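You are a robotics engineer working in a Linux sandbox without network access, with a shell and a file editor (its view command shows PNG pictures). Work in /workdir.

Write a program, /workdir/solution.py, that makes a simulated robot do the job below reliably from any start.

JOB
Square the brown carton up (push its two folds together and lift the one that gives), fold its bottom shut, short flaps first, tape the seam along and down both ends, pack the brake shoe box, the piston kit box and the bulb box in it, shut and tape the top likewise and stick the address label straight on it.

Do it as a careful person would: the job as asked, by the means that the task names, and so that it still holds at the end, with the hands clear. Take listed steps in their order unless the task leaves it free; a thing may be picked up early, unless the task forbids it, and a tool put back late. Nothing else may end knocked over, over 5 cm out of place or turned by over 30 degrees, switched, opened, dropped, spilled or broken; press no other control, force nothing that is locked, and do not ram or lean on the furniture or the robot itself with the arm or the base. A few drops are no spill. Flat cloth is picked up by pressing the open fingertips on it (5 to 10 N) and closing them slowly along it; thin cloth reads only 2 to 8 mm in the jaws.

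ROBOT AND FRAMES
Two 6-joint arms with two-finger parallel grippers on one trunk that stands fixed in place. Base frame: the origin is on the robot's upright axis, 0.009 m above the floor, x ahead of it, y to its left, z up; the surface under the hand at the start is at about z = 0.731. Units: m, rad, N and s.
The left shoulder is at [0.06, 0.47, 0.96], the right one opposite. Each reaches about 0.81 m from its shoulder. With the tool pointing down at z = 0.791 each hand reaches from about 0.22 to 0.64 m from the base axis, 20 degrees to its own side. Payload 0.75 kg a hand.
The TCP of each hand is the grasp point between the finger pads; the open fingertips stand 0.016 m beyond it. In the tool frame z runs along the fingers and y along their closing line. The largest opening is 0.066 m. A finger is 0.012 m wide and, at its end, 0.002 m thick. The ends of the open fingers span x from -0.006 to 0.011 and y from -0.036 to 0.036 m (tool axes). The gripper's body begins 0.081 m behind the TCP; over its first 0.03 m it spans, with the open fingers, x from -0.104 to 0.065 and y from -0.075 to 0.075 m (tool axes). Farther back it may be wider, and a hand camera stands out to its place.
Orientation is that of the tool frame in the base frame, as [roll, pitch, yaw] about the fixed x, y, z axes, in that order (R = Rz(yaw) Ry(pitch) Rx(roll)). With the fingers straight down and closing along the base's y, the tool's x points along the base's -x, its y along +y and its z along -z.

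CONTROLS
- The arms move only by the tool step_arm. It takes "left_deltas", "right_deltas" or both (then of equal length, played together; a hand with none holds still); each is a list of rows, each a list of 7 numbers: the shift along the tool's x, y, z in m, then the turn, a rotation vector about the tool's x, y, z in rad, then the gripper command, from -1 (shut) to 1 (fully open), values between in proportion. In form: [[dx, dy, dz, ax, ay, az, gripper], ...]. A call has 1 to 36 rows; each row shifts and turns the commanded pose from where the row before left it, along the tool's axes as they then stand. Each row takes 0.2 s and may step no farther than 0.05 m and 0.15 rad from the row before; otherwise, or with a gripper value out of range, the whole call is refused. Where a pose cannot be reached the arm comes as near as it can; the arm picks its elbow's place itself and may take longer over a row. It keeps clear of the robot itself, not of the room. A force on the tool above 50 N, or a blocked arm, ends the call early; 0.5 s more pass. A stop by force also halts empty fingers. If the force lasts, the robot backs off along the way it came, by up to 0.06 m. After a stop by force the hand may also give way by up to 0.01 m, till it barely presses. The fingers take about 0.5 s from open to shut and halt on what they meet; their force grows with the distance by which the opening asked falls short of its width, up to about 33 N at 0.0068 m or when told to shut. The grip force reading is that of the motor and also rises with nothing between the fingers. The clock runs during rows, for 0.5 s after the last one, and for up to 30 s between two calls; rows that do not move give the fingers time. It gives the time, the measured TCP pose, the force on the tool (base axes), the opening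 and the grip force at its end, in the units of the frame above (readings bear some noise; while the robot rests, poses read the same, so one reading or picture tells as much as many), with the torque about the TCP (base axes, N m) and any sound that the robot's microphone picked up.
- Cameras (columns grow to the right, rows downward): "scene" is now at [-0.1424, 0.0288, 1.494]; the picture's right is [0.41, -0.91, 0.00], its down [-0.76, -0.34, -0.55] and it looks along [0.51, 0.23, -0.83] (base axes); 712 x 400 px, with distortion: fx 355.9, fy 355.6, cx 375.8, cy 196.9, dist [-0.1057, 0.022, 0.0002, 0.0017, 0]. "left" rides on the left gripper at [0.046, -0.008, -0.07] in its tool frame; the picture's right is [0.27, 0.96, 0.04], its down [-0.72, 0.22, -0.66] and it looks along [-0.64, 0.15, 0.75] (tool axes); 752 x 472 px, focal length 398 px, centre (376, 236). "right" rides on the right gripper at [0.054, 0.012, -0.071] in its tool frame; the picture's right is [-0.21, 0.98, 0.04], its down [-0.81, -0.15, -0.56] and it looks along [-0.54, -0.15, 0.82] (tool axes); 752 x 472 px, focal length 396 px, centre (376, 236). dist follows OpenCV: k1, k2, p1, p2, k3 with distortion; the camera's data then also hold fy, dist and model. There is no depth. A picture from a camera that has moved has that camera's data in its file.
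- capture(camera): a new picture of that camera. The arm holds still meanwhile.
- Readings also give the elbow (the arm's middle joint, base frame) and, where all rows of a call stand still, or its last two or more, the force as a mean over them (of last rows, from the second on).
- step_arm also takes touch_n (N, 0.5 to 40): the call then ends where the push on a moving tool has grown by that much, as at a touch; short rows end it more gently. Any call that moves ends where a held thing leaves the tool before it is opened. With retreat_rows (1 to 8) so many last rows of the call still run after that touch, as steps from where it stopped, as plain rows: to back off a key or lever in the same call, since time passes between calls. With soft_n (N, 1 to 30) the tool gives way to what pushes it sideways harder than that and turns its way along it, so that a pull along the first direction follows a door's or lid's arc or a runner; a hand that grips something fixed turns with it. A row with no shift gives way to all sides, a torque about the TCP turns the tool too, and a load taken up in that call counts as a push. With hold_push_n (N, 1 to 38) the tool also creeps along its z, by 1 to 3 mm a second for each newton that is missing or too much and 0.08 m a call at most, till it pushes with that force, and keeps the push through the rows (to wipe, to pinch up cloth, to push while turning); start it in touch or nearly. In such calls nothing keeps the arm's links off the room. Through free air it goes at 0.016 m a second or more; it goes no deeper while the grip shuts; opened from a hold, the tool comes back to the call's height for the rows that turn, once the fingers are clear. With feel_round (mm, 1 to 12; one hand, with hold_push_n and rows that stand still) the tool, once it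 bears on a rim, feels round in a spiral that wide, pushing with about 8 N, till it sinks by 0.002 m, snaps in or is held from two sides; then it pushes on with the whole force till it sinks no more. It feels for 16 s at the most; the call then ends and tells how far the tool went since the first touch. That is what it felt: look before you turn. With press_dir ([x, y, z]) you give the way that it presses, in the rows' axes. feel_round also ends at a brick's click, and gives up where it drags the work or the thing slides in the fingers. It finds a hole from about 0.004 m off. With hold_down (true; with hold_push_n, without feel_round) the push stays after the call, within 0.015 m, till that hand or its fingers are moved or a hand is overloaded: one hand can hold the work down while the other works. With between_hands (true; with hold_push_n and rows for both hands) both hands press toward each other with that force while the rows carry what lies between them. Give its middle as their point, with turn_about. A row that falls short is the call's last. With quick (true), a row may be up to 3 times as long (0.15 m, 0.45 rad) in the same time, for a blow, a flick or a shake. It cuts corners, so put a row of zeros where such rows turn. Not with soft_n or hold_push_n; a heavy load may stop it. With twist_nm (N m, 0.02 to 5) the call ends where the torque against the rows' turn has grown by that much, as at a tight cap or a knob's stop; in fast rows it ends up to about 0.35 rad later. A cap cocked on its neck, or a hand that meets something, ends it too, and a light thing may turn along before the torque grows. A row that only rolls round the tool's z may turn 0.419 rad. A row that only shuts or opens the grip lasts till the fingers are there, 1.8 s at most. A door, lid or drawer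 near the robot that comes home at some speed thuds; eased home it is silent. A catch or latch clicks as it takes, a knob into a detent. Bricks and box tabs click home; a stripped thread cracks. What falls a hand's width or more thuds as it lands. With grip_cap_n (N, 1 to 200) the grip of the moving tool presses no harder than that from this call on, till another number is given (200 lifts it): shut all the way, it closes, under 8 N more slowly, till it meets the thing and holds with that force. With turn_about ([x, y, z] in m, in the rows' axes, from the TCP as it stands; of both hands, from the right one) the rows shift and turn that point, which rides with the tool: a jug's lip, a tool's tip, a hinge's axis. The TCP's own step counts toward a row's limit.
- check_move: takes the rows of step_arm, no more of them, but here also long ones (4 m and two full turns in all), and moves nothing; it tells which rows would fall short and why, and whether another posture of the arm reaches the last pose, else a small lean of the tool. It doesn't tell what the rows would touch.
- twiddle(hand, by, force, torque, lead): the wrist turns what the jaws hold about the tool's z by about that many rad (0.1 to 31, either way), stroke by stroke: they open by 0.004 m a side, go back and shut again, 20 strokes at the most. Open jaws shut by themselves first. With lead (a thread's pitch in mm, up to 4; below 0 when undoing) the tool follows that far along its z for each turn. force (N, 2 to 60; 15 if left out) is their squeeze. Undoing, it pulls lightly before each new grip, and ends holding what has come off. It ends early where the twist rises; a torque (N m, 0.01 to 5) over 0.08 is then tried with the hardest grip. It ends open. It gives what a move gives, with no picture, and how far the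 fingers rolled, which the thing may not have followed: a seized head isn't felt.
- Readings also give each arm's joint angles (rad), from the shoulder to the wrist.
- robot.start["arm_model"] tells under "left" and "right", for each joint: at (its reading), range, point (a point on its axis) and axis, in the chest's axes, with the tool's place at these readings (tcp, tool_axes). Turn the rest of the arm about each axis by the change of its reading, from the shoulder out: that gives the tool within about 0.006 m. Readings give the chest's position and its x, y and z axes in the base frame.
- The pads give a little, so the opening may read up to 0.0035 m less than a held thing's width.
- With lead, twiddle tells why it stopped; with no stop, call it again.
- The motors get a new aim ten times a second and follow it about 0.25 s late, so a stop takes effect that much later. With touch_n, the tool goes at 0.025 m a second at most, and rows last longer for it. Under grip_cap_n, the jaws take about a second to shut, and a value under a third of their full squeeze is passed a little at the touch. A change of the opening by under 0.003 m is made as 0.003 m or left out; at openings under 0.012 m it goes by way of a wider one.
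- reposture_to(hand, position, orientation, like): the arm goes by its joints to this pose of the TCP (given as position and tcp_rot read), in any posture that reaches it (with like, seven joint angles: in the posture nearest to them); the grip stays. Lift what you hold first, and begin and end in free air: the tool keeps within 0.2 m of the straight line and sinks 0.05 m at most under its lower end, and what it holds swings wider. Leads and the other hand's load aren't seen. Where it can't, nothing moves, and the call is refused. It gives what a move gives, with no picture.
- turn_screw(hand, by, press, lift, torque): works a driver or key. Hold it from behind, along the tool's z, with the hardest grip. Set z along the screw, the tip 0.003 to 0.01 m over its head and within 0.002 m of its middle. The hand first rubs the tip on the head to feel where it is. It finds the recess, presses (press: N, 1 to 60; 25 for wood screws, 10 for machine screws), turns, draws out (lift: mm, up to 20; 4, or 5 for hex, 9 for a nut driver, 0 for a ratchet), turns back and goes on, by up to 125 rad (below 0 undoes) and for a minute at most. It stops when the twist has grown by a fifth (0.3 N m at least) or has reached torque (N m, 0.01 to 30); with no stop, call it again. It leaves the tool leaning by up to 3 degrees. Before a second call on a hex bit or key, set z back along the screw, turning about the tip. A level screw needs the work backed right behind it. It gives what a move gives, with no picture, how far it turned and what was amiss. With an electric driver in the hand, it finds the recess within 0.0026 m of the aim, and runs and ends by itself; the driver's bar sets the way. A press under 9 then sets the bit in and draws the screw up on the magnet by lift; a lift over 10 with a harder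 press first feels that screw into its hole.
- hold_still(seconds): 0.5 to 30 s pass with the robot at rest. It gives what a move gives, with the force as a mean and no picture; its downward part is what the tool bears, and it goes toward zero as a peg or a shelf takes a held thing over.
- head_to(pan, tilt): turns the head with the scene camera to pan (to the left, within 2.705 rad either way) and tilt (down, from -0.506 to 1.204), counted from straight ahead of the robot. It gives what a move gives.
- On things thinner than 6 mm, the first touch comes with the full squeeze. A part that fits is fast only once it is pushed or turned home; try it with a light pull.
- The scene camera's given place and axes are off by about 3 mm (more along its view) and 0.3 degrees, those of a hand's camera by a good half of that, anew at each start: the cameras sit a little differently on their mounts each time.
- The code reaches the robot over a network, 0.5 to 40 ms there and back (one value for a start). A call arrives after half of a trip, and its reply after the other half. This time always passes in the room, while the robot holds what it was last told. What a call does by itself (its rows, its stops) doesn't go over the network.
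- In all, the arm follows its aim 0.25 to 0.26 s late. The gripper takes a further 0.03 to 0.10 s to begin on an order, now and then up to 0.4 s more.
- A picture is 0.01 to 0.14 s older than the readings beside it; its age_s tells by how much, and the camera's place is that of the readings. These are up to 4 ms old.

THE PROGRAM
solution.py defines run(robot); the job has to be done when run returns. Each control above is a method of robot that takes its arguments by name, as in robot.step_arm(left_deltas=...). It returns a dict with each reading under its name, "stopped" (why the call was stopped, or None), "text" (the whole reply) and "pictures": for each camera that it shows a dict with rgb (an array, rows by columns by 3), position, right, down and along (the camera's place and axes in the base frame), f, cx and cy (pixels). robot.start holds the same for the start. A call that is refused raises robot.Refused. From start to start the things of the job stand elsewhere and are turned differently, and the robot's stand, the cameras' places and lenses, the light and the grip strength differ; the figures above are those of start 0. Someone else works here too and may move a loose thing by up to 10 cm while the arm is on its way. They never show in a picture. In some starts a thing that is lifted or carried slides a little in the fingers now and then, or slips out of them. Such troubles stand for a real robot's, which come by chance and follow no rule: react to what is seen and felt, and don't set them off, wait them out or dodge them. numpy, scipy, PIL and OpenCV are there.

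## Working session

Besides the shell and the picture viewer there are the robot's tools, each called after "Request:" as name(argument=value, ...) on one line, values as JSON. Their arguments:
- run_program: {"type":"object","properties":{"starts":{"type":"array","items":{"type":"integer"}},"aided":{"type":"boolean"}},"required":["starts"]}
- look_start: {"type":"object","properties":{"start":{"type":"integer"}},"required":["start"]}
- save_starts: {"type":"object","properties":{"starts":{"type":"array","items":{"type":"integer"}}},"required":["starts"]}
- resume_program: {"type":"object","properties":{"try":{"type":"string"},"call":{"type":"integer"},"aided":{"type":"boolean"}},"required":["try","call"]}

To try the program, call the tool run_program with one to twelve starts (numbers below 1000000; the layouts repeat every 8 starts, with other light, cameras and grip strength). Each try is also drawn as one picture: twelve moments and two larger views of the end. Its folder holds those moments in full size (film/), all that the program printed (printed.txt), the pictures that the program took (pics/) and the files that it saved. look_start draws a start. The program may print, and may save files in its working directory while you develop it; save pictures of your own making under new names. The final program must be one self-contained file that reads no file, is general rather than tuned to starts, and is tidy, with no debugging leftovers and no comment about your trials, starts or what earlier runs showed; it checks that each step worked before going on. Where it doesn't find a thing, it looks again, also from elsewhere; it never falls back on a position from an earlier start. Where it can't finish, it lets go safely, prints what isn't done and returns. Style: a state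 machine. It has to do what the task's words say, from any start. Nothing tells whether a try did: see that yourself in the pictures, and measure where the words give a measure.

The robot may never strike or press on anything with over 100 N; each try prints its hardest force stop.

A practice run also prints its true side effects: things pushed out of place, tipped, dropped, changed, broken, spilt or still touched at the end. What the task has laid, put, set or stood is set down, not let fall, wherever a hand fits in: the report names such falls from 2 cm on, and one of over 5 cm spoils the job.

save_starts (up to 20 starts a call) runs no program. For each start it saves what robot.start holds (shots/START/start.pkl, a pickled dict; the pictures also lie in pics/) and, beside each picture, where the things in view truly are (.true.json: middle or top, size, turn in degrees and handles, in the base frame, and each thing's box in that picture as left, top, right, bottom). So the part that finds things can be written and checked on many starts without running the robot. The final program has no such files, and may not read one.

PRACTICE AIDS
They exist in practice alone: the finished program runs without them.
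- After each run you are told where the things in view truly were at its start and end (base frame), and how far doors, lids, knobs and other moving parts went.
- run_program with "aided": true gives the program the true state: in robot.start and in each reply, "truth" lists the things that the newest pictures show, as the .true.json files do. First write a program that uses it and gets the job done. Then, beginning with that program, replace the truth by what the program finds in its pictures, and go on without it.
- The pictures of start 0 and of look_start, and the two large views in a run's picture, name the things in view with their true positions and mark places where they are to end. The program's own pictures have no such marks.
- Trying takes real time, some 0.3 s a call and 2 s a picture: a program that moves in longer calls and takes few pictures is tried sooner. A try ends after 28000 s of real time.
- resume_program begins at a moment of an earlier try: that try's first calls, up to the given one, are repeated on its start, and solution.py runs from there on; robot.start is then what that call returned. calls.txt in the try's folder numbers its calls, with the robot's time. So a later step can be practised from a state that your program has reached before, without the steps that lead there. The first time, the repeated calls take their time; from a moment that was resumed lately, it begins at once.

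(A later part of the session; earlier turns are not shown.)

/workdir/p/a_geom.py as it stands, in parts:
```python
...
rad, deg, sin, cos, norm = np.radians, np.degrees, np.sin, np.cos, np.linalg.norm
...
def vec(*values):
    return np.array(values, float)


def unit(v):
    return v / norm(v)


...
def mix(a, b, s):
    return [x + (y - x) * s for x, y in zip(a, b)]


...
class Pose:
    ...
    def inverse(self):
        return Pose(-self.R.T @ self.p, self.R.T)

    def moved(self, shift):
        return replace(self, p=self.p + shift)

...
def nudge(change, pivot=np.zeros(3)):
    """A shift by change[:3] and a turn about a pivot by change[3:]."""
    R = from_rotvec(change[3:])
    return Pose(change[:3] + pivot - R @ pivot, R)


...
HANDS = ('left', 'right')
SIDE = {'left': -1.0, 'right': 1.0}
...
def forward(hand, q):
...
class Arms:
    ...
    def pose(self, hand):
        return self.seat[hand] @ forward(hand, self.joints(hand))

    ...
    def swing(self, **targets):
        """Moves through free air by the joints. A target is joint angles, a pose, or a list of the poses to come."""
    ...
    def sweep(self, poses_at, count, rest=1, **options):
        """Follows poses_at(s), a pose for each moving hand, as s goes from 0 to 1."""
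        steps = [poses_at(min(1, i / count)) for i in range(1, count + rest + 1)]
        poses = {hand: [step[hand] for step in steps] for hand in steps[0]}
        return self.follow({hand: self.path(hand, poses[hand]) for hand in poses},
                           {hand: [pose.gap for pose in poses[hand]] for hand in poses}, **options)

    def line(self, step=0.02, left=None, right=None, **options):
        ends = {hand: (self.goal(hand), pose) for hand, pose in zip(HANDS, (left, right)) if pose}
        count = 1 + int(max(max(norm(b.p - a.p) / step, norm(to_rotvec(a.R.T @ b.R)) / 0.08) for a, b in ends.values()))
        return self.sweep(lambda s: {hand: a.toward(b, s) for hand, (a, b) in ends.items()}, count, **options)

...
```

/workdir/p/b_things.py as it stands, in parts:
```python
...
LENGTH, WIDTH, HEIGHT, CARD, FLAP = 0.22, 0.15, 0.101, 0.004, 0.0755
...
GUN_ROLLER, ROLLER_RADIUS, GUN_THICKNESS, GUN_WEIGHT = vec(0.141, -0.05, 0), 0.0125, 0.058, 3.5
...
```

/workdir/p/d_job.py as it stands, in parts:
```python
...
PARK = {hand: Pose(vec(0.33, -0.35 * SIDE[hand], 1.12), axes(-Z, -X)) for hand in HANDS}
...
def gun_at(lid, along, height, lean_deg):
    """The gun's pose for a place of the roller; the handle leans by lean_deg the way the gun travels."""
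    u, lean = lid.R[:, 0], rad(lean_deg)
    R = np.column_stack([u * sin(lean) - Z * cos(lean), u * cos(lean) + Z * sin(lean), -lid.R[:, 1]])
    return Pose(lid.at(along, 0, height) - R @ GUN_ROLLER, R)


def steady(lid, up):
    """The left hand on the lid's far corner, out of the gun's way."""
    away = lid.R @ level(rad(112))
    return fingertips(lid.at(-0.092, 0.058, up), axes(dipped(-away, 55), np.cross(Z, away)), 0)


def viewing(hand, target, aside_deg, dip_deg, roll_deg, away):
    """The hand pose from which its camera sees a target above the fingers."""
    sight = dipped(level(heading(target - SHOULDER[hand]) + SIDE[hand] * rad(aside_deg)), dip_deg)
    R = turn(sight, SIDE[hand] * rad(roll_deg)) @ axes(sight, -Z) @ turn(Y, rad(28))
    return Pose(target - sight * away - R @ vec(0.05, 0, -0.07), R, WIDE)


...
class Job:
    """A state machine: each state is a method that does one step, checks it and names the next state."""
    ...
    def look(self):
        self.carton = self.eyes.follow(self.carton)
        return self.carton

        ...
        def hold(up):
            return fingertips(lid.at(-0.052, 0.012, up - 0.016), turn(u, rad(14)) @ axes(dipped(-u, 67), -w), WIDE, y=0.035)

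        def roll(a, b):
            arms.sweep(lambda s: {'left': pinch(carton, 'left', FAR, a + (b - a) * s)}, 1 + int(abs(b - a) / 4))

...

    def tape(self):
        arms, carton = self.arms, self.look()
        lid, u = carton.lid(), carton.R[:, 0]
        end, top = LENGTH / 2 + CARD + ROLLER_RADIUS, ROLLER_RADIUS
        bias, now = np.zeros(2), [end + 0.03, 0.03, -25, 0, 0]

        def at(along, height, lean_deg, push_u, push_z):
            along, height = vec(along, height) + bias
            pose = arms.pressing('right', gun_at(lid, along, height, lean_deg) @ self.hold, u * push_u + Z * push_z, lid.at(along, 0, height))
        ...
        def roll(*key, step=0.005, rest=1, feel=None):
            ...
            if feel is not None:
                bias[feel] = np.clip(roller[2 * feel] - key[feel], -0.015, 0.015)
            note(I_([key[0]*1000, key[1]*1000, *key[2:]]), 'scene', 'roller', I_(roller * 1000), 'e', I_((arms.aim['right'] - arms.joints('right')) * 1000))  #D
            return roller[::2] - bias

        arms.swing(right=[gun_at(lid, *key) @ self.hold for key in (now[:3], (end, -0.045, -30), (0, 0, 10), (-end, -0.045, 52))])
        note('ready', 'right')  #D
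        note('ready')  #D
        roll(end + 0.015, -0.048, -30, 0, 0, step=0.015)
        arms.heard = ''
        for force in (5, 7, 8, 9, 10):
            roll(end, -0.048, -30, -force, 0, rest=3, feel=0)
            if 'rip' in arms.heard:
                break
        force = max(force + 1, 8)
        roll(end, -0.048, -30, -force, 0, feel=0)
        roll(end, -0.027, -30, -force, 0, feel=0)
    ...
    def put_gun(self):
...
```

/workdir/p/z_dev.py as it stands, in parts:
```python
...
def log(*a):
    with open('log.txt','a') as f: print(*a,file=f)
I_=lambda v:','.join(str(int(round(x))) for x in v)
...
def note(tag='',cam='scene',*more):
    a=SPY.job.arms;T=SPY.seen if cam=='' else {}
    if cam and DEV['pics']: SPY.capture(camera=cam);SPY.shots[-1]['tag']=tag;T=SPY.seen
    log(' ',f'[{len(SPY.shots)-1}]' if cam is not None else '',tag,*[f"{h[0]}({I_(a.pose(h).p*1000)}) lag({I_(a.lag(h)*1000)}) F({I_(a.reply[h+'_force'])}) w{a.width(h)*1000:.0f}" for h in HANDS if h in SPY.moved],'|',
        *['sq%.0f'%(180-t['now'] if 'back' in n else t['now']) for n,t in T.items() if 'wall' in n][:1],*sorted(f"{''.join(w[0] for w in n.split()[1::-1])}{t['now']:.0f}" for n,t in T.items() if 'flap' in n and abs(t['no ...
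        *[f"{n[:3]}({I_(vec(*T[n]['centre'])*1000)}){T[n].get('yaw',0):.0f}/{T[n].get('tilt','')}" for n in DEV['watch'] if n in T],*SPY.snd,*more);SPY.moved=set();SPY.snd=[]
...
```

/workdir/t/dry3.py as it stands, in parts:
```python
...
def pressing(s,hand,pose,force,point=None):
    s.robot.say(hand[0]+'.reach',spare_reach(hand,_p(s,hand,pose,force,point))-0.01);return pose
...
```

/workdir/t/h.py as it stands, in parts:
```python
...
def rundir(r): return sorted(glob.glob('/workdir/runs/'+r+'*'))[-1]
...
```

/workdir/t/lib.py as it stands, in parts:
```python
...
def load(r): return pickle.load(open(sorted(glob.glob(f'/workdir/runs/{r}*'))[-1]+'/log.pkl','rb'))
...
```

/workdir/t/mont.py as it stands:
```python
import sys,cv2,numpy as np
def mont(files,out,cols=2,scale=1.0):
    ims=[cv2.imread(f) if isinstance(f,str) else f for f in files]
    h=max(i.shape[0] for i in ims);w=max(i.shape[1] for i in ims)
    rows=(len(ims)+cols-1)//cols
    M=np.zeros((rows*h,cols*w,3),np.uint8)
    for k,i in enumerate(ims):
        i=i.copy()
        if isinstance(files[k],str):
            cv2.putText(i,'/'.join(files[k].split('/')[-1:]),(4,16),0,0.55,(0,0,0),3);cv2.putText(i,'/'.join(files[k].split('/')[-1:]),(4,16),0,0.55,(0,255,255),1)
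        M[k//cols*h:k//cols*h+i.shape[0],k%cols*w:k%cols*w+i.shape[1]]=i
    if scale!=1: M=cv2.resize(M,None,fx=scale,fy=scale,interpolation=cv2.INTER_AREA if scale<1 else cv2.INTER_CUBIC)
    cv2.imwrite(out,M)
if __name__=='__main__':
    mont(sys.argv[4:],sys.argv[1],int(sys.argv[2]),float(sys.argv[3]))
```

View /workdir/t/a.png

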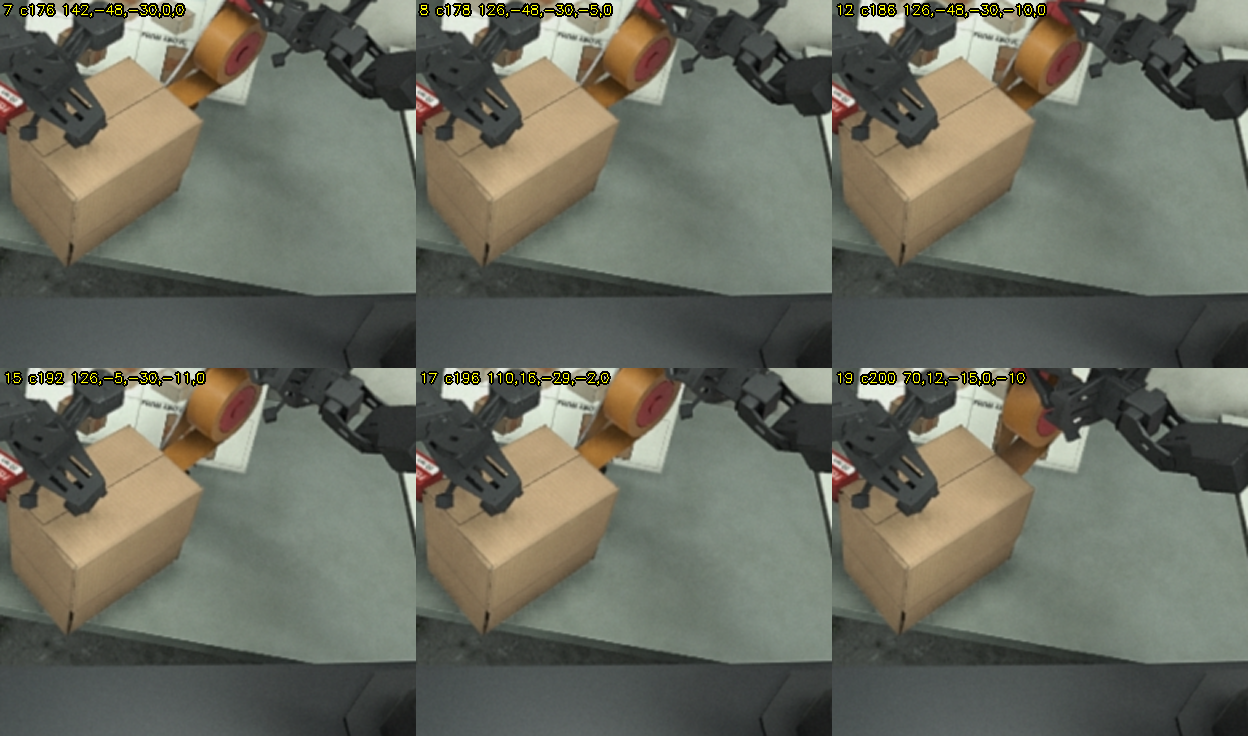

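```bash
cd /workdir && for r in 045 046 047 055 062 066 074; do echo "#### $r"; f=$(ls -d runs/$r*)/log.txt; grep -n -m1 -B3 -A3 'rip' $f | sed -E 's/l\([^)]*\) lag\([^)]*\) F\([^)]*\) w[0-9]+//; s/ (sq|b[bflr]|t[bflr])[0-9]+//g; s/bro\([^ ]*//' | cut -c1-190; done
```

```text
#### 045
2-     roller [141.   2. -45.] gun in hand [ 4. -3.  5.] tq [-0.17, 0.2, 0.12] []
3-7 press r(430,-330,1009) e(2,-6,-2) F(-3,-8,-5) w22 | sq=87.4 bb=90 bf=90 bl=90 br=90 bro[0.302,-0.099,0.859]-79.0/90
4-     roller [129.   1. -50.] gun in hand [ 3. -4.  5.] tq [-0.55, -0.33, -0.03] []
5:   note ['heard: rip']
6-9 up r(428,-328,1052) e(-1,-3,-4) F(2,-2,-14) w22 | sq=87.4 bb=90 bf=90 bl=90 br=90 bro[0.302,-0.099,0.859]-79.0/90
7-     roller [128.  -2.  -7.] gun in hand [ 2. -4.  5.] tq [-0.67, -0.34, -0.1] []
8-   note ['heard: rip']
#### 046
#### 047
2-     roller [68. -0. 13.] tq [0.15, 0.23, 0.22]
3-14 left off l(358,-9,930) e(-2,4,-29) F(4,-6,18) w58 | sq=87.4 bb=90 bf=90 bl=90 br=90 bro[0.302,-0.099,0.859]-79.0/90
4-     roller [68.  0. 15.] tq [0.14, 0.25, 0.18]
5:   note ['heard: rip, snap']
6-17 top l(405,418,1033) e(5,-2,-17) F(0,0,-6) w58 r(381,-89,1109) e(-2,-1,0) F(-2,-10,-3) w22 | sq=87.4 bb=78 bf=79 bl=89 br=89 bro[0.263,0.058,0.859]-131.0/90
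7-     roller [ 3. -0.  8.] tq [0.0, 0.02, 0.22]
8-20 top r(346,103,1076) e(1,-1,-7) F(-2,-17,-3) w22 | sq=87.4 bb=78 bf=78 bl=89 br=89 bro[0.218,0.093,0.843]-120.0/54
#### 055
1-== 0 tape call 107 t=190
2-  [0] look |
3-  [1] 142,-48,-30,0,0 r(570,-290,1018) lag(3,-1,5) F(2,0,0) w22 | roller 138,-2,-45 e 4,-5,-5,22,9,-19
4:  [2] 126,-48,-30,-4,0 r(562,-282,1013) lag(-2,9,9) F(14,-4,-9) w22 | rip roller 126,-4,-51 e 22,-12,-3,21,1,15
5-  [3] 126,-48,-30,-5,0 r(561,-281,1014) lag(-3,10,8) F(13,-3,-10) w22 | roller 125,-4,-50 e 24,-10,-2,21,1,22
6-  [4] 126,-48,-30,-5,0 r(561,-281,1014) lag(-3,10,8) F(13,-5,-10) w22 | roller 125,-4,-50 e 26,-11,0,23,1,20
7-  [5] 126,-5,-30,-5,0 r(560,-278,1053) lag(-2,7,13) F(4,-4,-13) w22 | rip roller 123,-3,-11 e 19,-18,-7,20,8,34
#### 062
6-  [4] pressed  | 
7-== 1 take_gun call 102 t=173
8-  [5] look r(328,-351,1117) lag(2,1,3) F(1,1,-5) w0 | 
9:  [6] grip r(456,-359,758) lag(0,0,0) F(0,0,5) w22 | 
10-== 2 tape call 111 t=191
11-  [7] look r(453,-360,999) lag(3,1,9) F(1,0,-9) w22 | 
12-  [8] 142,-48,-30,0,0 r(577,-279,1019) lag(3,0,4) F(0,0,1) w22 |  roller 141,-1,-46 e -1,4,-12,3,-7,9
#### 066
27-  [22] pressed  | 
28-== 4 take_gun call 102 t=172
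29-  [23] look r(326,-350,1118) lag(4,0,2) F(1,1,-5) w0 | 
30:  [24] grip r(456,-359,759) lag(-1,0,-1) F(-5,-1,9) w22 | 
31-== 5 tape call 110 t=188
32-  [25] look r(454,-361,999) lag(2,1,9) F(1,0,-10) w22 | 
33-  [26] 142,-48,-30,0,0 r(525,-328,1018) lag(1,-1,4) F(1,-1,2) w22 |  roller 142,0,-48 e 0,-3,-5,7,-3,6
#### 074
7-  note 385 ['right hand out of reach, approached as far as the arm can: row 8 (row 8: joint 4 at its end (1 is at the shoulder); short by 0.032 m and 0.017 rad)']
8-== 1 take_gun call 389 t=615
9-  [5] look r(329,-350,1121) lag(1,0,-1) F(1,1,-4) w0 | add(573,283,808)-82/0
10:  [6] grip r(455,-363,758) lag(1,0,0) F(3,1,0) w22 | add(573,283,808)-82/0
11-== 2 tape call 400 t=634
12-  [7] look r(456,-363,1001) lag(1,0,7) F(2,0,-9) w22 | add(573,283,808)-82/0
13-  [8] 142,-48,-30,0,0 r(525,-330,943) lag(1,-1,5) F(-3,0,1) w22 | add(573,283,808)-82/0 roller 141,1,-48 e -3,-6,-1,0,-5,6
```

```bash
cd /workdir && for r in 055 062 066 074; do echo "#### $r"; f=$(ls -d runs/$r*)/log.txt; grep 'roller' $f | sed -E 's/[lr]\([^)]*\) lag\([^)]*\) F\([^)]*\) //g; s/ (sq|b[bflr]|t[bflr])-?[0-9]+//g; s/(bro|add)\([^ ]*//g; s/ e -?[0-9].*//; s/^ *\[[0-9]*\]//; s/ +/ /g; s/roller//' | tr '\n' ';'; echo; done; ls exp | tail -20 | tr '\n' ' '; grep -n -i 'lean\|phi' runs/045*/solution.py | tail -12 | cut -c1-220
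```

```text
#### 055
 142,-48,-30,0,0 w22 |  138,-2,-45; 126,-48,-30,-4,0 w22 | rip  126,-4,-51; 126,-48,-30,-5,0 w22 |  125,-4,-50; 126,-48,-30,-5,0 w22 |  125,-4,-50; 126,-5,-30,-5,0 w22 | rip  123,-3,-11; 124,5,-30,-5,0 w22 |  120,-4,-1; 124,10,-30,-5,0 w22 | rip  111,-2,15; 110,16,-29,-2,0 w22 |  99,-4,19; 103,12,-28,0,-8 w22 |  98,-7,12; 70,12,-15,0,-10 w22 | rip  67,-6,10; 0,12,8,0,-10 w22 | rip, rip  -6,-4,10; -60,12,25,0,-10 w22 | rip, rip  -71,-1,10; -105,12,40,0,-8 w22 | rip  -122,-3,-1; -128,10,46,0,-5 w22 |  -142,0,-10; -128,-2,50,0,0 w22 |  -140,7,-7; -126,-4,52,5,0 w22 |  -124,9,-6; -126,-8,52,6,0 w22 |  -118,8,-13; -126,-48,52,6,0 w22 |  -117,8,-53; -126,-48,40,6,0 w22 | snap  -117,7,-60; -134,-48,25,5,0 w22 |  -127,7,-52; -152,-48,15,0,0 w22 |  -150,4,-60; -172,80,15,0,0 w22 |  -168,2,71; 0,150,15,0,0 w22 |  7,2,142;
#### 062
 142,-48,-30,0,0 w22 |  141,-1,-46; 126,-48,-30,-4,0 w22 |  128,-2,-54; 126,-48,-30,-5,0 w22 |  128,-2,-54; 126,-48,-30,-5,0 w22 |  128,-2,-54; 126,-5,-30,-5,0 w22 | rip  128,-3,-13; 124,5,-30,-5,0 w22 | rip  127,-3,-5; 124,10,-30,-5,0 w22 | rip  121,-1,10; 124,15,-30,-5,0 w22 |  110,-1,17; 110,16,-29,-2,0 w22 |  106,-1,18; 103,12,-28,0,-8 w22 |  105,-3,12; 70,12,-15,0,-10 w22 | rip  74,-4,11; 0,12,8,0,-10 w22 | rip, rip  5,-2,11; -60,12,25,0,-10 w22 | rip, rip  -53,-2,11; -105,12,40,0,-8 w22 | rip  -100,-3,10; -128,10,46,0,-5 w22 |  -132,-6,-5; -128,-2,50,0,0 w22 |  -130,0,-2; -126,-4,56,5,0 w22 |  -118,1,0; -126,-12,58,7,0 w22 |  -116,6,3; -126,-30,58,7,0 w22 | rip  -113,2,-27; -126,-48,58,9,0 w23 | rip  -107,1,-47; -126,-48,40,6,0 w23 | snap  -104,2,-50; -134,-48,25,5,0 w23 |  -114,0,-47; -152,-48,15,0,0 w23 |  -137,-1,-54; -172,80,15,0,0 w23 |  -155,1,73; 0,150,15,0,0 w23 |  14,-1,144;
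#### 066
 142,-48,-30,0,0 w22 |  142,0,-48; 126,-48,-30,-4,0 w22 |  128,-2,-52; 126,-48,-30,-5,0 w22 |  127,-3,-53; 126,-48,-30,-5,0 w22 |  127,-2,-52; 126,-5,-30,-5,0 w22 |  126,-4,-13; 124,5,-30,-5,0 w22 | rip  124,-3,-3; 124,10,-30,-5,0 w22 | rip  119,-2,9; 124,15,-30,-5,0 w22 |  110,-3,17; 110,16,-29,-2,0 w22 |  105,-2,19; 103,12,-28,0,-8 w22 |  102,-3,10; 70,12,-15,0,-10 w22 | rip  71,-4,8; 0,12,8,0,-10 w22 | rip, rip  3,-1,10; -60,12,25,0,-10 w22 | rip  -55,-3,11; -105,12,40,0,-8 w22 | rip, rip  -101,-4,10; -130,10,48,0,-5 w22 |  -136,-5,-6; -130,-15,56,0,0 w22 |  -132,0,-16; -126,-17,56,5,0 w22 |  -123,2,-18; -126,-17,56,6,0 w22 | rip  -121,1,-24; -126,-55,56,6,0 w22 | rip  -117,1,-53; -126,-55,35,6,0 w22 |  -119,0,-55; -152,-50,25,0,0 w22 |  -145,-1,-59; -166,60,15,0,0 w22 | snap  -160,0,50; 100,100,0,0,0 w22 |  103,0,95;
#### 074
 142,-48,-30,0,0 w22 |  141,1,-48; 126,-48,-30,-4,0 w22 | rip  128,-2,-51; 126,-48,-30,-5,0 w22 |  127,-3,-52; 126,-5,-30,-5,0 w22 | snap, rip  126,-4,-11; 124,5,-30,-5,0 w22 | rip  126,-4,-3; 124,10,-30,-5,0 w22 |  125,-3,2; 124,15,-30,-5,0 w22 | rip  119,-2,13; 124,20,-30,-5,0 w22 |  111,-4,18; 110,16,-29,-2,0 w22 |  105,-2,20; 103,12,-28,0,-8 w22 |  101,-4,13; 70,12,-15,0,-10 w22 | rip  73,-3,11; 0,12,8,0,-10 w22 | rip, rip  5,1,13; -60,12,25,0,-10 w22 | rip  -54,-1,12; -105,12,40,0,-8 w22 | rip, rip  -102,-3,12; -130,10,48,0,-5 w22 |  -135,-5,-3; -130,-15,56,0,0 w22 |  -133,1,-14; -126,-17,56,5,0 w22 | rip  -124,0,-17; -126,-17,56,6,0 w22 | rip  -122,-1,-22; -126,-55,56,6,0 w22 | rip, snap, rip  -122,1,-53; -126,-55,35,6,0 w22 | rip, snap  -120,0,-54; -152,-50,25,0,0 w22 |  -146,-2,-59; -166,60,15,0,0 w22 |  -160,-2,51; 100,100,0,0,0 w22 |  106,-1,99;
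e7.py e8.py e9.py f1.py f2.py f3.py f4.py f5.py f6.py f7.py f8.py f9.py g1.py g2.py g3.py g4.py g5.py g6.py g7.py h1.py 202:def gun_pose(c,t,lean):
203:    l=rad(lean);x=-Z*np.cos(l)-t*np.sin(l);y=-t*np.cos(l)+Z*np.sin(l);R=np.column_stack([x,y,np.cross(x,y)])
223:    def G(a,z,lean): return dict(right=gun_pose(c+u*a+Z*z,-u,lean))
```

```bash
cd /workdir && python3 - <<'E'
s=open('p/d_job.py').read();i=s.index('    def tape(self)');j=s.index("        roll(end + 0.015, -0.048")
import textwrap
open('p/y_dev_exp.py','w').write(textwrap.dedent(s[i:j]).replace('def tape','def exp')+'''
    roll(end + 0.015, -0.048, -26, 0, 0, step=0.015)
    for lean in (-26,-30,-34,-38,-42,-46):
        arms.heard=''
        roll(end, -0.048, lean, -4, 0, rest=4, feel=0)
        roll(end, -0.040, lean, -4, 0, rest=2, feel=0)
        if 'rip' in arms.heard: break
    roll(end, -0.040, -45, -4, 0, feel=0)
    for h in (-.03,-.02,-.01,-0.003): roll(end, h, -45, -4, 0, feel=0)
    for height in np.arange(0.005, 0.04, 0.005):
        along, risen = roll(end - 0.003, height, -30, -3, 0)
        if along < end - 0.008: break
    bias[1] = risen - top
    roll(end - 0.016, top + 0.003, -22, -2, 0)
    roll(end - 0.024, top, -20, 0, -5, feel=1)
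    roll(0.07, top, -15, 0, -6, feel=1)
    arms.line(0.01, left=arms.pose('left').moved(Z * 0.04 - u * 0.01))
    arms.swing(left=steady(lid, 0.03))
    arms.line(0.005, left=arms.pressing('left', steady(lid, 0), -Z * 12))
    note('hold')  #D
    roll(0.035, top, 0, 0, -3, feel=1)
    roll(0, top, 8, 0, -3, feel=1)
    roll(-0.06, top, 25, 0, -5, feel=1)
    roll(-0.105, top, 40, 0, -5, feel=1)
    roll(-end - 0.004, top - 0.003, 52, 0, -3)
    roll(-end - 0.004, -0.015, 64, 0, 0)
    roll(-end, -0.017, 64, 4, 0, rest=3, feel=0)
    roll(-end, -0.017, 64, 4, 0, rest=3, feel=0)
    roll(-end, -0.035, 64, 4, 0, feel=0)
    roll(-end, -0.055, 64, 4, 0,feel=0)
    for lean in (58,52,46,40,34): roll(-end, -0.055, lean, 4, 0,feel=0)
    roll(-end - 0.025, -0.05, 25, 0, 0)
    roll(-end - 0.04, 0.06, 15, 0, 0, step=0.012)
    roll(0.1, 0.1, 0, 0, 0, step=0.02)
    arms.line(0.01, left=steady(lid, 0.05))
    note('end','right')
    return 'done'
Job.exp=exp
''')
E
./mk2 -r 084 -i 1 -state exp
```

```text
resume 084_start12 call 168 tape
```

Request:
resume_program(try="084_start12", call=168, aided=true)

```text
start 12: the program ran to its end; ended at 412 s after 92 calls; force stops 0; side effects: pa gun is still touched; picture: runs/085_start12/film.png
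truly, at the start (base frame, m): brown carton middle [0.413, -0.099, 0.747], turned -83.0 degrees; brake shoe box middle [0.404, 0.141, 0.767], turned -93.0 degrees; brown carton inside top [0.369, -0.105, 0.824], turned -83.0 degrees; piston kit box middle [0.57, 0.072, 0.769], turned 48.0 degrees; bulb box middle [0.506, 0.171, 0.765], turned 95.0 degrees; address label middle [0.685, 0.166, 0.82], turned -104.0 degrees; brown carton front bottom flap middle [0.325, -0.11, 0.747], turned to 0.0 degrees (shut 90.0, open 0.0); brown carton left bottom flap middle [0.324, -0.075, 0.754], turned to 0.0 degrees (shut 90.0, open 0.0); brown carton back bottom flap middle [0.344, -0.259, 0.756], turned to 0.0 degrees (shut 90.0, open 0.0); brown carton left wall middle [0.408, -0.064, 0.754], turned to 2.0 degrees (shut 90.0, open 0.0); brown carton back wall middle [0.432, -0.248, 0.756], turned to 178.0 degrees (shut 90.0, open 0.0); brown carton left top flap middle [0.493, -0.054, 0.754], turned to 0.0 degrees (shut 90.0, open 0.0); brown carton front top flap middle [0.501, -0.088, 0.747], turned to 0.0 degrees (shut 90.0, open 0.0); brown carton back top flap middle [0.52, -0.237, 0.756], turned to 0.0 degrees (shut 90.0, open 0.0); red tape gun middle [0.387, -0.441, 0.774], turned -45.0 degrees
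truly, at the end (base frame, m): brown carton middle [0.333, -0.13, 0.872], turned -52.0 degrees; brake shoe box middle [0.404, 0.141, 0.767], turned -93.0 degrees; brown carton inside top [0.394, -0.083, 0.916], turned -52.0 degrees; piston kit box middle [0.57, 0.072, 0.769], turned 48.0 degrees; bulb box middle [0.506, 0.171, 0.765], turned 95.0 degrees; address label middle [0.685, 0.166, 0.82], turned -104.0 degrees; red tape gun middle [0.481, -0.208, 1.164], turned 153.0 degrees; brown carton left bottom flap middle [0.349, -0.028, 0.919], turned to 90.0 degrees (shut 90.0, open 0.0); brown carton back bottom flap middle [0.428, -0.065, 0.922], turned to 90.3 degrees (shut 90.0, open 0.0); brown carton left wall middle [0.328, 0.003, 0.872], turned to 87.4 degrees (shut 90.0, open 0.0); brown carton back wall middle [0.458, -0.041, 0.872], turned to 92.6 degrees (shut 90.0, open 0.0); brown carton front bottom flap middle [0.363, -0.106, 0.922], turned to 90.3 degrees (shut 90.0, open 0.0); brown carton right bottom flap middle [0.442, -0.143, 0.919], turned to 90.0 degrees (shut 90.0, open 0.0); brown carton left top flap middle [0.328, 0.003, 0.787], turned to -0.0 degrees (shut 90.0, open 0.0); brown carton right wall middle [0.464, -0.174, 0.872], turned to 87.4 degrees (shut 90.0, open 0.0); brown carton front top flap middle [0.333, -0.129, 0.783], turned to 1.1 degrees (shut 90.0, open 0.0)
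truly, parts that move: brown carton front bottom flap turns from 90 (shut) to 0 (open) degrees: 0 at the start, 0 to 90.3 on the way, 90.3 at the end; brown carton left bottom flap turns from 90 (shut) to 0 (open) degrees: 0 at the start, 0 to 90 on the way, 90 at the end; brown carton back bottom flap turns from 90 (shut) to 0 (open) degrees: 0 at the start, 0 to 90.3 on the way, 90.3 at the end; brown carton left wall turns from 90 (shut) to 0 (open) degrees: 2 at the start, 2 to 87.5 on the way, 87.4 at the end; brown carton back wall turns from 90 (shut) to 0 (open) degrees: 178 at the start, 92.5 to 178 on the way, 92.6 at the end; brown carton left top flap turns from 90 (shut) to 0 (open) degrees: 0 at the start, 0 to 0 on the way, -0 at the end; brown carton front top flap turns from 90 (shut) to 0 (open) degrees: 0 at the start, 0 to 7 on the way, 1.1 at the end; brown carton back top flap turns from 90 (shut) to 0 (open) degrees: 0 at the start, 0 to 0 on the way, 0 at the end
```

```bash
cd /workdir && ./LD | sed 's/ e -\?[0-9].*//' | cut -c1-200
```

```text
== 0 exp call 168 t=325
  [0] look carto(394,-88,872,-53) by(-1,-4,0) 88,90,87,90,90,7 0.84 | sq88 bb90 bf90 bl90 br90 tf7 bro(330,-131,871)-53/90
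  [1] ready r(0,0,8) w22 | 
  [2] ready | 
  [3] 142,-48,-26,0,0 r(1,0,8) w22 | roller 142,0,-50
  [4] 126,-48,-26,-4,0 r(-3,6,9) w22 | roller 127,-2,-53
  [5] 126,-40,-26,-4,0 r(-3,5,10) w22 | roller 127,-2,-45
  [6] 126,-48,-30,-4,0 r(-1,5,5) w22 | roller 126,0,-50
  [7] 126,-40,-30,-4,0 r(-3,5,10) w22 | roller 127,-1,-46
  [8] 126,-48,-34,-4,0 r(-2,5,5) w22 | roller 127,0,-49
  [9] 126,-40,-34,-4,0 r(-3,6,11) w22 | roller 127,-1,-47
  [10] 126,-48,-38,-4,0 r(-1,5,5) w22 | roller 126,-1,-49
  [11] 126,-40,-38,-4,0 r(-3,6,9) w22 | roller 127,-1,-46
  [12] 126,-48,-42,-4,0 r(-1,5,4) w22 | rip roller 126,-2,-50
  [13] 126,-40,-42,-4,0 r(-2,6,8) w22 | roller 127,-2,-46
  [14] 126,-40,-45,-4,0 r(-1,7,5) w22 | roller 127,-2,-43
  [15] 126,-30,-45,-4,0 r(-2,6,10) w22 | roller 127,-2,-37
  [16] 126,-20,-45,-4,0 r(-2,7,10) w22 | roller 127,-2,-26
  [17] 126,-10,-45,-4,0 r(-2,6,10) w22 | roller 127,-1,-16
  [18] 126,-3,-45,-4,0 r(-3,6,10) w22 | roller 127,-1,-10
  [19] 124,5,-30,-3,0 r(-4,5,10) w22 | roller 126,1,0
  [20] 124,10,-30,-3,0 r(-3,2,9) w22 | roller 121,2,8
  [21] 124,15,-30,-3,0 r(-1,0,10) w22 | roller 117,1,14
  [22] 110,16,-22,-2,0 r(-1,0,9) w22 | rip roller 105,0,16
  [23] 103,12,-20,0,-5 r(0,1,-1) w22 | roller 102,-1,13
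  [24] 70,12,-15,0,-6 r(0,3,-5) w22 | rip roller 72,-1,13
  [25] hold l(-1,2,-21) w0 | 
  [26] 35,12,0,0,-3 r(0,1,0) w22 | rip roller 37,0,13
  [27] 0,12,8,0,-3 r(-1,1,0) w22 | rip roller 2,1,14
  [28] -60,12,25,0,-5 r(0,1,-4) w22 | rip, rip roller -59,-1,14
  [29] -105,12,40,0,-5 r(-1,1,-3) w22 | rip roller -103,-1,15
  [30] -130,10,52,0,-3 r(-1,1,8) w22 | roller -133,-2,1
  [31] -130,-15,64,0,0 r(-1,2,6) w22 | roller -130,-1,-13
  [32] -126,-17,64,4,0 r(6,-1,9) w22 | tf5 rip roller -123,-2,-16
  [33] -126,-17,64,4,0 r(8,-2,12) w22 | roller -122,-1,-19
  [34] -126,-35,64,4,0 r(8,-1,5) w22 | bro(332,-130,872)-53/90 rip roller -122,-1,-33
  [35] -126,-55,64,4,0 r(7,-2,4) w22 | roller -123,0,-52
  [36] -126,-55,58,4,0 r(7,-2,14) w22 | roller -122,-1,-61
  [37] -126,-55,52,4,0 r(6,-3,12) w22 | roller -121,0,-58
  [38] -126,-55,46,4,0 r(6,-3,13) w22 | roller -120,-1,-59
  [39] -126,-55,40,4,0 r(8,-4,10) w22 | snap roller -120,0,-56
  [40] -126,-55,34,4,0 r(11,-6,5) w22 | roller -124,0,-52
  [41] -152,-50,25,0,0 r(0,-2,14) w22 | roller -150,1,-54
  [42] -166,60,15,0,0 r(-1,-4,13) w22 | roller -165,1,57
  [43] 100,100,0,0,0 r(-2,-1,9) w22 | roller 101,0,100
  [44] end l(-2,-1,5) w0 | 
== 1 done call 260 t=412
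```

```bash
cd /workdir && python3 t/v.py -i=21,22,24,29,35,43 -c 290,100,240,190 -s 1.7 -n 3; grep -n -A22 'def look_ends\|def check_tape\|def ends' old/p075/*.py | head -50; grep -n 'dip.*-15\|, -15)' -r old/p075 runs/07[45]*/solution.py | cut -c1-260 | head
```

```text
(no output)
```

View /workdir/t/a.png

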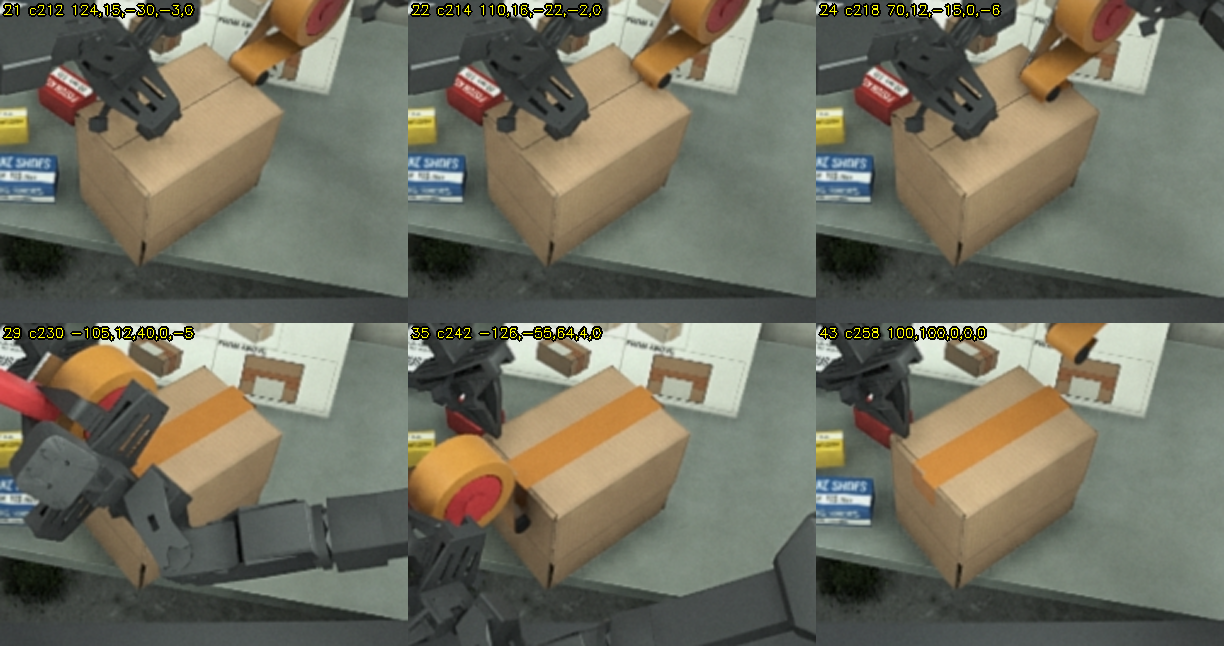

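```bash
cd /workdir && cat > p/y_dev_exp.py <<'E'
def exp(self):
    arms, carton = self.arms, self.look()
    lid, u = carton.lid(), carton.R[:, 0]
    end, top = LENGTH / 2 + CARD + ROLLER_RADIUS, ROLLER_RADIUS
    bias, now = np.zeros(2), [end + 0.03, 0.03, -25, 0, 0,0,0]
    def at(along, height, lean_deg, push_u, push_z,yaw,bank):
        along, height = vec(along, height) + bias
        pose = arms.pressing('right', nudge(vec(0,0,0,*Z*rad(yaw)+u*rad(bank)),lid.at(along,0,height))@gun_at(lid, along, height, lean_deg) @ self.hold, u * push_u + Z * push_z, lid.at(along, 0, height))
        return {'right': arms.pressing('right', pose, Z * GUN_WEIGHT, (pose @ self.hold.inverse()).p)}
    def roll(*key, step=0.005, rest=1, feel=None):
        key=[*key,0,0][:7];arms.heard=''
        count = 1 + int(max(norm(np.subtract(key, now)[:2]) / step, abs(key[2] - now[2]) / 3))
        arms.sweep(lambda s: at(*mix(now, key, s)), count, rest)
        now[:] = key
        roller = lid.R.T @ ((arms.pose('right') @ self.hold.inverse()).at(*GUN_ROLLER) - lid.p)
        if feel is not None: bias[feel] = np.clip(roller[2 * feel] - key[feel], -0.015, 0.015)
        log(I_([key[0]*1000, key[1]*1000, *key[2:]]),'>',(roller*1000)[::2].round(1),arms.heard[6:])
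        return 'rip' in arms.heard
    def seek(keys,**k):
        for key in keys:
            if roll(*key,rest=4,**k): break
    arms.swing(right=[gun_at(lid, *key) @ self.hold for key in (now[:3], (end, -0.045, -30), (0, 0, 10), (-end, -0.045, 52))])
    roll(end + 0.015, -0.044, -30, 0, 0,-2.6, step=0.015)
    seek([(end,-.044,-30,-4,0,y) for y in(-2.6,-2.6,-4,-6,0,2,4)]+[(end,-.044,l,-4,0,-2.6) for l in(-34,-38,-42,-46,-50)],feel=0)
    roll(end+.003,-.044,-45,0,0,-2.6);roll(end+.003,-.022,-45,0,0,-2.6)
    seek([(end,-.022,-45,-f,0,-2.6) for f in(0,1,2,3,4,5,6,7)]+[(end,-.022,-45,-5,0,y) for y in(-5,0,2)])
    roll(end+.003,-.022,-45,0,0,3);roll(end+.003,-.005,-45,0,0,3)
    seek([(end+.002,-.005,-45,-f,0,3) for f in(2,4,6,8)]+[(end,-.005,-45,-4,0,y) for y in(2,1,0,-1,-2,-3,-4)])
    roll(end+.003,.02,-30,0,0);roll(.1,.02,-10,0,0)
    seek([(.1,top,-10,0,-f) for f in(-2,-1,0,1,2,3,4,5,6)])
    roll(.1,.022,-10,0,0,0,7);roll(.082,.022,-10,0,0,0,7)
    seek([(.082,top+b*.0004,-10,0,-5,0,b) for b in(7,6,5,4,3,2,1,0)])
    roll(.082,.022,-10,0,0,0,-7);roll(.064,.022,-10,0,0,0,-7)
    seek([(.064,top+b*.0004,-10,0,-5,0,-b) for b in(7,6,5,4,3,2,1,0)])
    roll(.1,.07,-30,0,0);note('end')
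    return 'done'
Job.exp=exp
E
./mk2 -r 084 -i 1 -state exp
```

```text
resume 084_start12 call 168 tape
```

Request:
resume_program(try="084_start12", call=168, aided=true)

```text
start 12: the program ran to its end; ended at 377 s after 31 calls; force stops 0; side effects: pa carton back bottom is still touched; pa carton front bottom is still touched; pa gun is still touched; picture: runs/086_start12/film.png
truly, at the start (base frame, m): brown carton middle [0.413, -0.099, 0.747], turned -83.0 degrees; brake shoe box middle [0.404, 0.141, 0.767], turned -93.0 degrees; brown carton inside top [0.369, -0.105, 0.824], turned -83.0 degrees; piston kit box middle [0.57, 0.072, 0.769], turned 48.0 degrees; bulb box middle [0.506, 0.171, 0.765], turned 95.0 degrees; address label middle [0.685, 0.166, 0.82], turned -104.0 degrees; brown carton front bottom flap middle [0.325, -0.11, 0.747], turned to 0.0 degrees (shut 90.0, open 0.0); brown carton left bottom flap middle [0.324, -0.075, 0.754], turned to 0.0 degrees (shut 90.0, open 0.0); brown carton back bottom flap middle [0.344, -0.259, 0.756], turned to 0.0 degrees (shut 90.0, open 0.0); brown carton left wall middle [0.408, -0.064, 0.754], turned to 2.0 degrees (shut 90.0, open 0.0); brown carton back wall middle [0.432, -0.248, 0.756], turned to 178.0 degrees (shut 90.0, open 0.0); brown carton left top flap middle [0.493, -0.054, 0.754], turned to 0.0 degrees (shut 90.0, open 0.0); brown carton front top flap middle [0.501, -0.088, 0.747], turned to 0.0 degrees (shut 90.0, open 0.0); brown carton back top flap middle [0.52, -0.237, 0.756], turned to 0.0 degrees (shut 90.0, open 0.0); red tape gun middle [0.387, -0.441, 0.774], turned -45.0 degrees
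truly, at the end (base frame, m): brown carton middle [0.33, -0.131, 0.871], turned -53.0 degrees; brake shoe box middle [0.404, 0.141, 0.767], turned -93.0 degrees; brown carton inside top [0.391, -0.085, 0.916], turned -53.0 degrees; piston kit box middle [0.57, 0.072, 0.769], turned 48.0 degrees; bulb box middle [0.506, 0.171, 0.765], turned 95.0 degrees; address label middle [0.685, 0.166, 0.82], turned -104.0 degrees; brown carton left bottom flap middle [0.347, -0.03, 0.918], turned to 90.0 degrees (shut 90.0, open 0.0); brown carton back bottom flap middle [0.426, -0.067, 0.922], turned to 90.3 degrees (shut 90.0, open 0.0); brown carton front bottom flap middle [0.36, -0.108, 0.922], turned to 90.3 degrees (shut 90.0, open 0.0); red tape gun middle [0.521, -0.256, 1.09], turned 127.0 degrees; brown carton left wall middle [0.325, 0.002, 0.872], turned to 87.5 degrees (shut 90.0, open 0.0); brown carton back wall middle [0.456, -0.043, 0.872], turned to 92.5 degrees (shut 90.0, open 0.0); brown carton right bottom flap middle [0.439, -0.145, 0.918], turned to 90.0 degrees (shut 90.0, open 0.0); brown carton left top flap middle [0.326, 0.002, 0.787], turned to -0.0 degrees (shut 90.0, open 0.0); brown carton right wall middle [0.461, -0.176, 0.872], turned to 87.5 degrees (shut 90.0, open 0.0); brown carton front top flap middle [0.334, -0.128, 0.783], turned to 6.9 degrees (shut 90.0, open 0.0)
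truly, parts that move: brown carton front bottom flap turns from 90 (shut) to 0 (open) degrees: 0 at the start, 0 to 90.3 on the way, 90.3 at the end; brown carton left bottom flap turns from 90 (shut) to 0 (open) degrees: 0 at the start, 0 to 90 on the way, 90 at the end; brown carton back bottom flap turns from 90 (shut) to 0 (open) degrees: 0 at the start, 0 to 90.3 on the way, 90.3 at the end; brown carton left wall turns from 90 (shut) to 0 (open) degrees: 2 at the start, 2 to 87.5 on the way, 87.5 at the end; brown carton back wall turns from 90 (shut) to 0 (open) degrees: 178 at the start, 92.5 to 178 on the way, 92.5 at the end; brown carton left top flap turns from 90 (shut) to 0 (open) degrees: 0 at the start, 0 to 0 on the way, -0 at the end; brown carton front top flap turns from 90 (shut) to 0 (open) degrees: 0 at the start, 0 to 6.9 on the way, 6.9 at the end; brown carton back top flap turns from 90 (shut) to 0 (open) degrees: 0 at the start, 0 to 0 on the way, 0 at the end
```

```bash
cd /workdir && ./LD | cut -c1-200
```

```text
== 0 exp call 168 t=325
  [0] look carto(394,-88,872,-53) by(0,-4,0) 88,90,87,90,90,7 0.83 | sq88 bb90 bf90 bl90 br90 tf7 bro(330,-131,871)-53/90
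142,-44,-30,0,0,-3,0 > [142.9 -46.9]
126,-44,-30,-4,0,-3,0 > [126.7 -48.1]  rip
130,-44,-45,0,0,-3,0 > [130.4 -45.3]
130,-22,-45,0,0,-3,0 > [131.3 -26. ]
126,-22,-45,0,0,-3,0 > [127.9 -27.3]
126,-22,-45,-1,0,-3,0 > [127.4 -27.9]
126,-22,-45,-2,0,-3,0 > [126.7 -28. ]
126,-22,-45,-3,0,-3,0 > [126.8 -27.9]
126,-22,-45,-4,0,-3,0 > [127. -29.]  rip
130,-22,-45,0,0,3,0 > [130.6 -21.6]
130,-5,-45,0,0,3,0 > [130.8  -9.2]
128,-5,-45,-2,0,3,0 > [128.4  -9.8]
128,-5,-45,-4,0,3,0 > [127.2  -9.5]
128,-5,-45,-6,0,3,0 > [127.2  -9.4]  rip
130,20,-30,0,0,0,0 > [127.4  16.7]
100,20,-10,0,0,0,0 > [101.4  18.3]
100,12,-10,0,2,0,0 > [99.3 16.3]
100,12,-10,0,1,0,0 > [99.3 14.6]
100,12,-10,0,0,0,0 > [97.9 14.7]  rip
100,22,-10,0,0,0,7 > [100.9  20.6]
82,22,-10,0,0,0,7 > [82.4 19.2]
82,15,-10,0,-5,0,7 > [82.3 14.8]  rip
82,22,-10,0,0,0,-7 > [81.8 21.6]
64,22,-10,0,0,0,-7 > [64.5 17.8]
64,15,-10,0,-5,0,-7 > [64.1 14.2]  rip
100,70,-30,0,0,0,0 > [99.7 70. ]
  [1] end r(-2,-2,6) w22 | rip rip rip rip rip rip
== 1 done call 199 t=377
```

```bash
cd /workdir && cat > t/g3.py <<'E'
exec(open('/workdir/t/h.py').read())
for r in sys.argv[1:]:
    r,a,b=r.split(':');sv,tr=pickle.load(open(rundir(r)+'/saves.pkl','rb'));print('#',r);out=[]
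    tr=[t for t in tr if t[1] in('tape','exp') and t[2]['right'][4]]
    gx=-.055 if r<'084' else -.044
    for n,st,d,rep in tr[int(a):int(b)]:
        q=np.delete(rep['right_joint angles'],2);P=forward('right',q);e=d['right'][1]-q
        lever=P.R@vec(.141-gx,.033,0);cm=P.R@vec(.01-gx,-.015,0);z=P.R[:,2];tq=np.array(rep['right_wrist_torque'])@z;g=np.cross(cm,-Z*3.5)@z
        u=unit(np.cross(z,Z));L=np.cross(lever,u)@z
        out.append(f"{(tq-g)/L:.1f}/{(-e[5]*20-g)/L:.1f}"+''.join(l[6:] for l in rep['text'].split('\n') if l.startswith('heard')))
    print(' | '.join(out))
E
OPENBLAS_NUM_THREADS=1 python3 t/g3.py 086:1:17 085:1:42 084:1:13 066:0:30 074:0:30 062:0:8 055:0:30
```

```text
# 086
-0.5/-0.5 | 0.4/0.1 | 4.3/3.3 rip | 0.4/1.1 | -0.2/1.1 | 0.8/-1.4 | 1.7/1.9 | 3.5/4.5 | 4.1/6.1 | 5.3/7.3 rip | 0.4/0.8 | -0.0/0.6 | 3.3/3.2 | 4.3/5.5 | 6.7/8.3 rip | 0.5/0.0
# 085
-0.4/0.6 | 0.3/-0.5 | 3.8/3.6 | 3.7/4.5 | 4.4/6.5 | 4.7/5.7 | 4.5/5.3 | 3.4/5.8 | 3.6/5.1 | 4.8/6.3 | 4.5/5.6 rip | 5.8/6.6 | 5.2/7.3 | 5.3/6.0 | 4.6/5.8 | 4.2/6.3 | 5.0/7.3 | 4.2/3.2 | 1.0/2.6 | -0.4/1.7 | 0.2/-1.1 rip | -2.9/-4.7 | -3.5/-3.8 rip | 0.0/-1.2 rip | -0.0/-1.7 rip | 1.5/1.9 rip, rip | 3.3/3.1 rip | -0.6/-2.6 | -1.6/-1.5 | -3.4/-3.0 rip | -3.6/-3.7 | -3.9/-3.8 rip | -3.5/-2.9 | -4.0/-4.5 | -3.7/-3.0 | -4.0/-3.5 | -2.8/-3.5 snap | -3.5/-3.2 | -0.0/-0.2 | 0.1/-0.4 | -0.4/-1.3
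# 084
-0.2/0.5 | 0.2/0.3 | 4.3/5.8 | 6.3/7.9 | 6.6/8.5 | 6.4/7.1 | 6.7/6.9 | 7.8/8.3 | 7.2/9.6 | 6.9/9.4 rip | 1.4/2.4 | 4.1/4.4
# 066
-0.8/88.8 | -0.4/-10.8 | 0.1/-113.9 | 0.3/-75.7 | 3.5/-73.0 | 3.9/-72.8 | 4.4/-73.1 | 4.3/-97.4 | 5.8/-101.3 rip | 3.3/-107.6 rip | -0.3/-117.8 | 0.4/-108.4 | -5.3/-95.7 | -3.1/-23.7 rip | -3.3/-23.6 | -3.0/-23.6 | -3.0/-23.6 | 0.6/96.5 rip, rip | 3.9/182.4 rip | 5.0/279.2 rip, rip | -0.5/336.5 | -1.6/426.6 | -4.0/440.9 | -5.7/438.6 rip | -4.9/425.2 rip | -3.9/248.7 | 0.3/206.9 | -0.1/196.4 snap | -0.1/28.1 | -0.1/28.3
# 074
-1.2/0.9 | -0.0/0.8 | 0.3/0.2 | 4.5/4.7 rip | 4.8/6.0 | 3.8/5.7 snap, rip | 5.8/7.1 rip | 5.3/7.7 | 2.1/3.4 rip | -0.1/0.8 | 0.4/-0.4 | -5.2/-6.8 | -3.0/-4.4 rip | 1.0/1.2 rip, rip | 4.2/4.3 rip | 5.2/5.5 rip, rip | -0.6/-2.7 | -1.7/-3.0 | -3.7/-5.0 rip | -5.7/-6.5 rip | -5.7/-6.5 rip, snap, rip | -3.4/-4.1 rip, snap | -0.2/-0.6 | -0.2/-0.2 | -0.4/1.4
# 062
-0.5/127.2 | -0.5/-0.2 | -0.0/-123.4 | 0.4/-85.4 | 4.2/-83.4 | 4.4/-83.1 | 4.6/-83.1 | 4.6/-111.3 rip
# 055
-0.1/-127.7 | 0.4/-89.9 | 5.1/-87.6 rip | 5.5/-87.6 | 5.7/-87.8 | 5.2/-113.2 rip | 6.0/-119.3 | 2.1/-130.7 rip | 0.1/-130.6 | -4.1/-118.0 | -2.5/-73.1 rip | -2.8/-72.9 | -2.6/-72.9 | -3.1/-72.9 | 0.4/44.3 rip, rip | 2.0/136.3 rip, rip | -0.6/211.7 rip | -0.5/256.5 | -0.9/295.4 | -0.9/327.1 | -2.6/321.9 | -3.4/305.6 | -4.1/222.9 snap | -2.4/153.9 | 0.1/119.7 | -0.4/159.2 | -0.7/134.3
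```

```bash
cd /workdir && cp p/y_dev_exp.py exp/tape_probe.py && cat > p/y_dev_exp.py <<'E'
def exp(self):
    self.put_gun()
    arms, carton = self.arms, self.look();lid=carton.lid()
    arms.swing(**{hand:viewing(hand,lid.at(SIDE[hand]*LENGTH/2,0,-0.03),aside,30,0,0.2) for hand,aside in zip(HANDS,(0,50))})
    for hand in HANDS: note('wall',hand)
    arms.swing(**PARK)
    return 'done'
Job.exp=exp
E
./mk2 -r 085 -i 1 -state exp
```

```text
resume 085_start12 call 260 done
```

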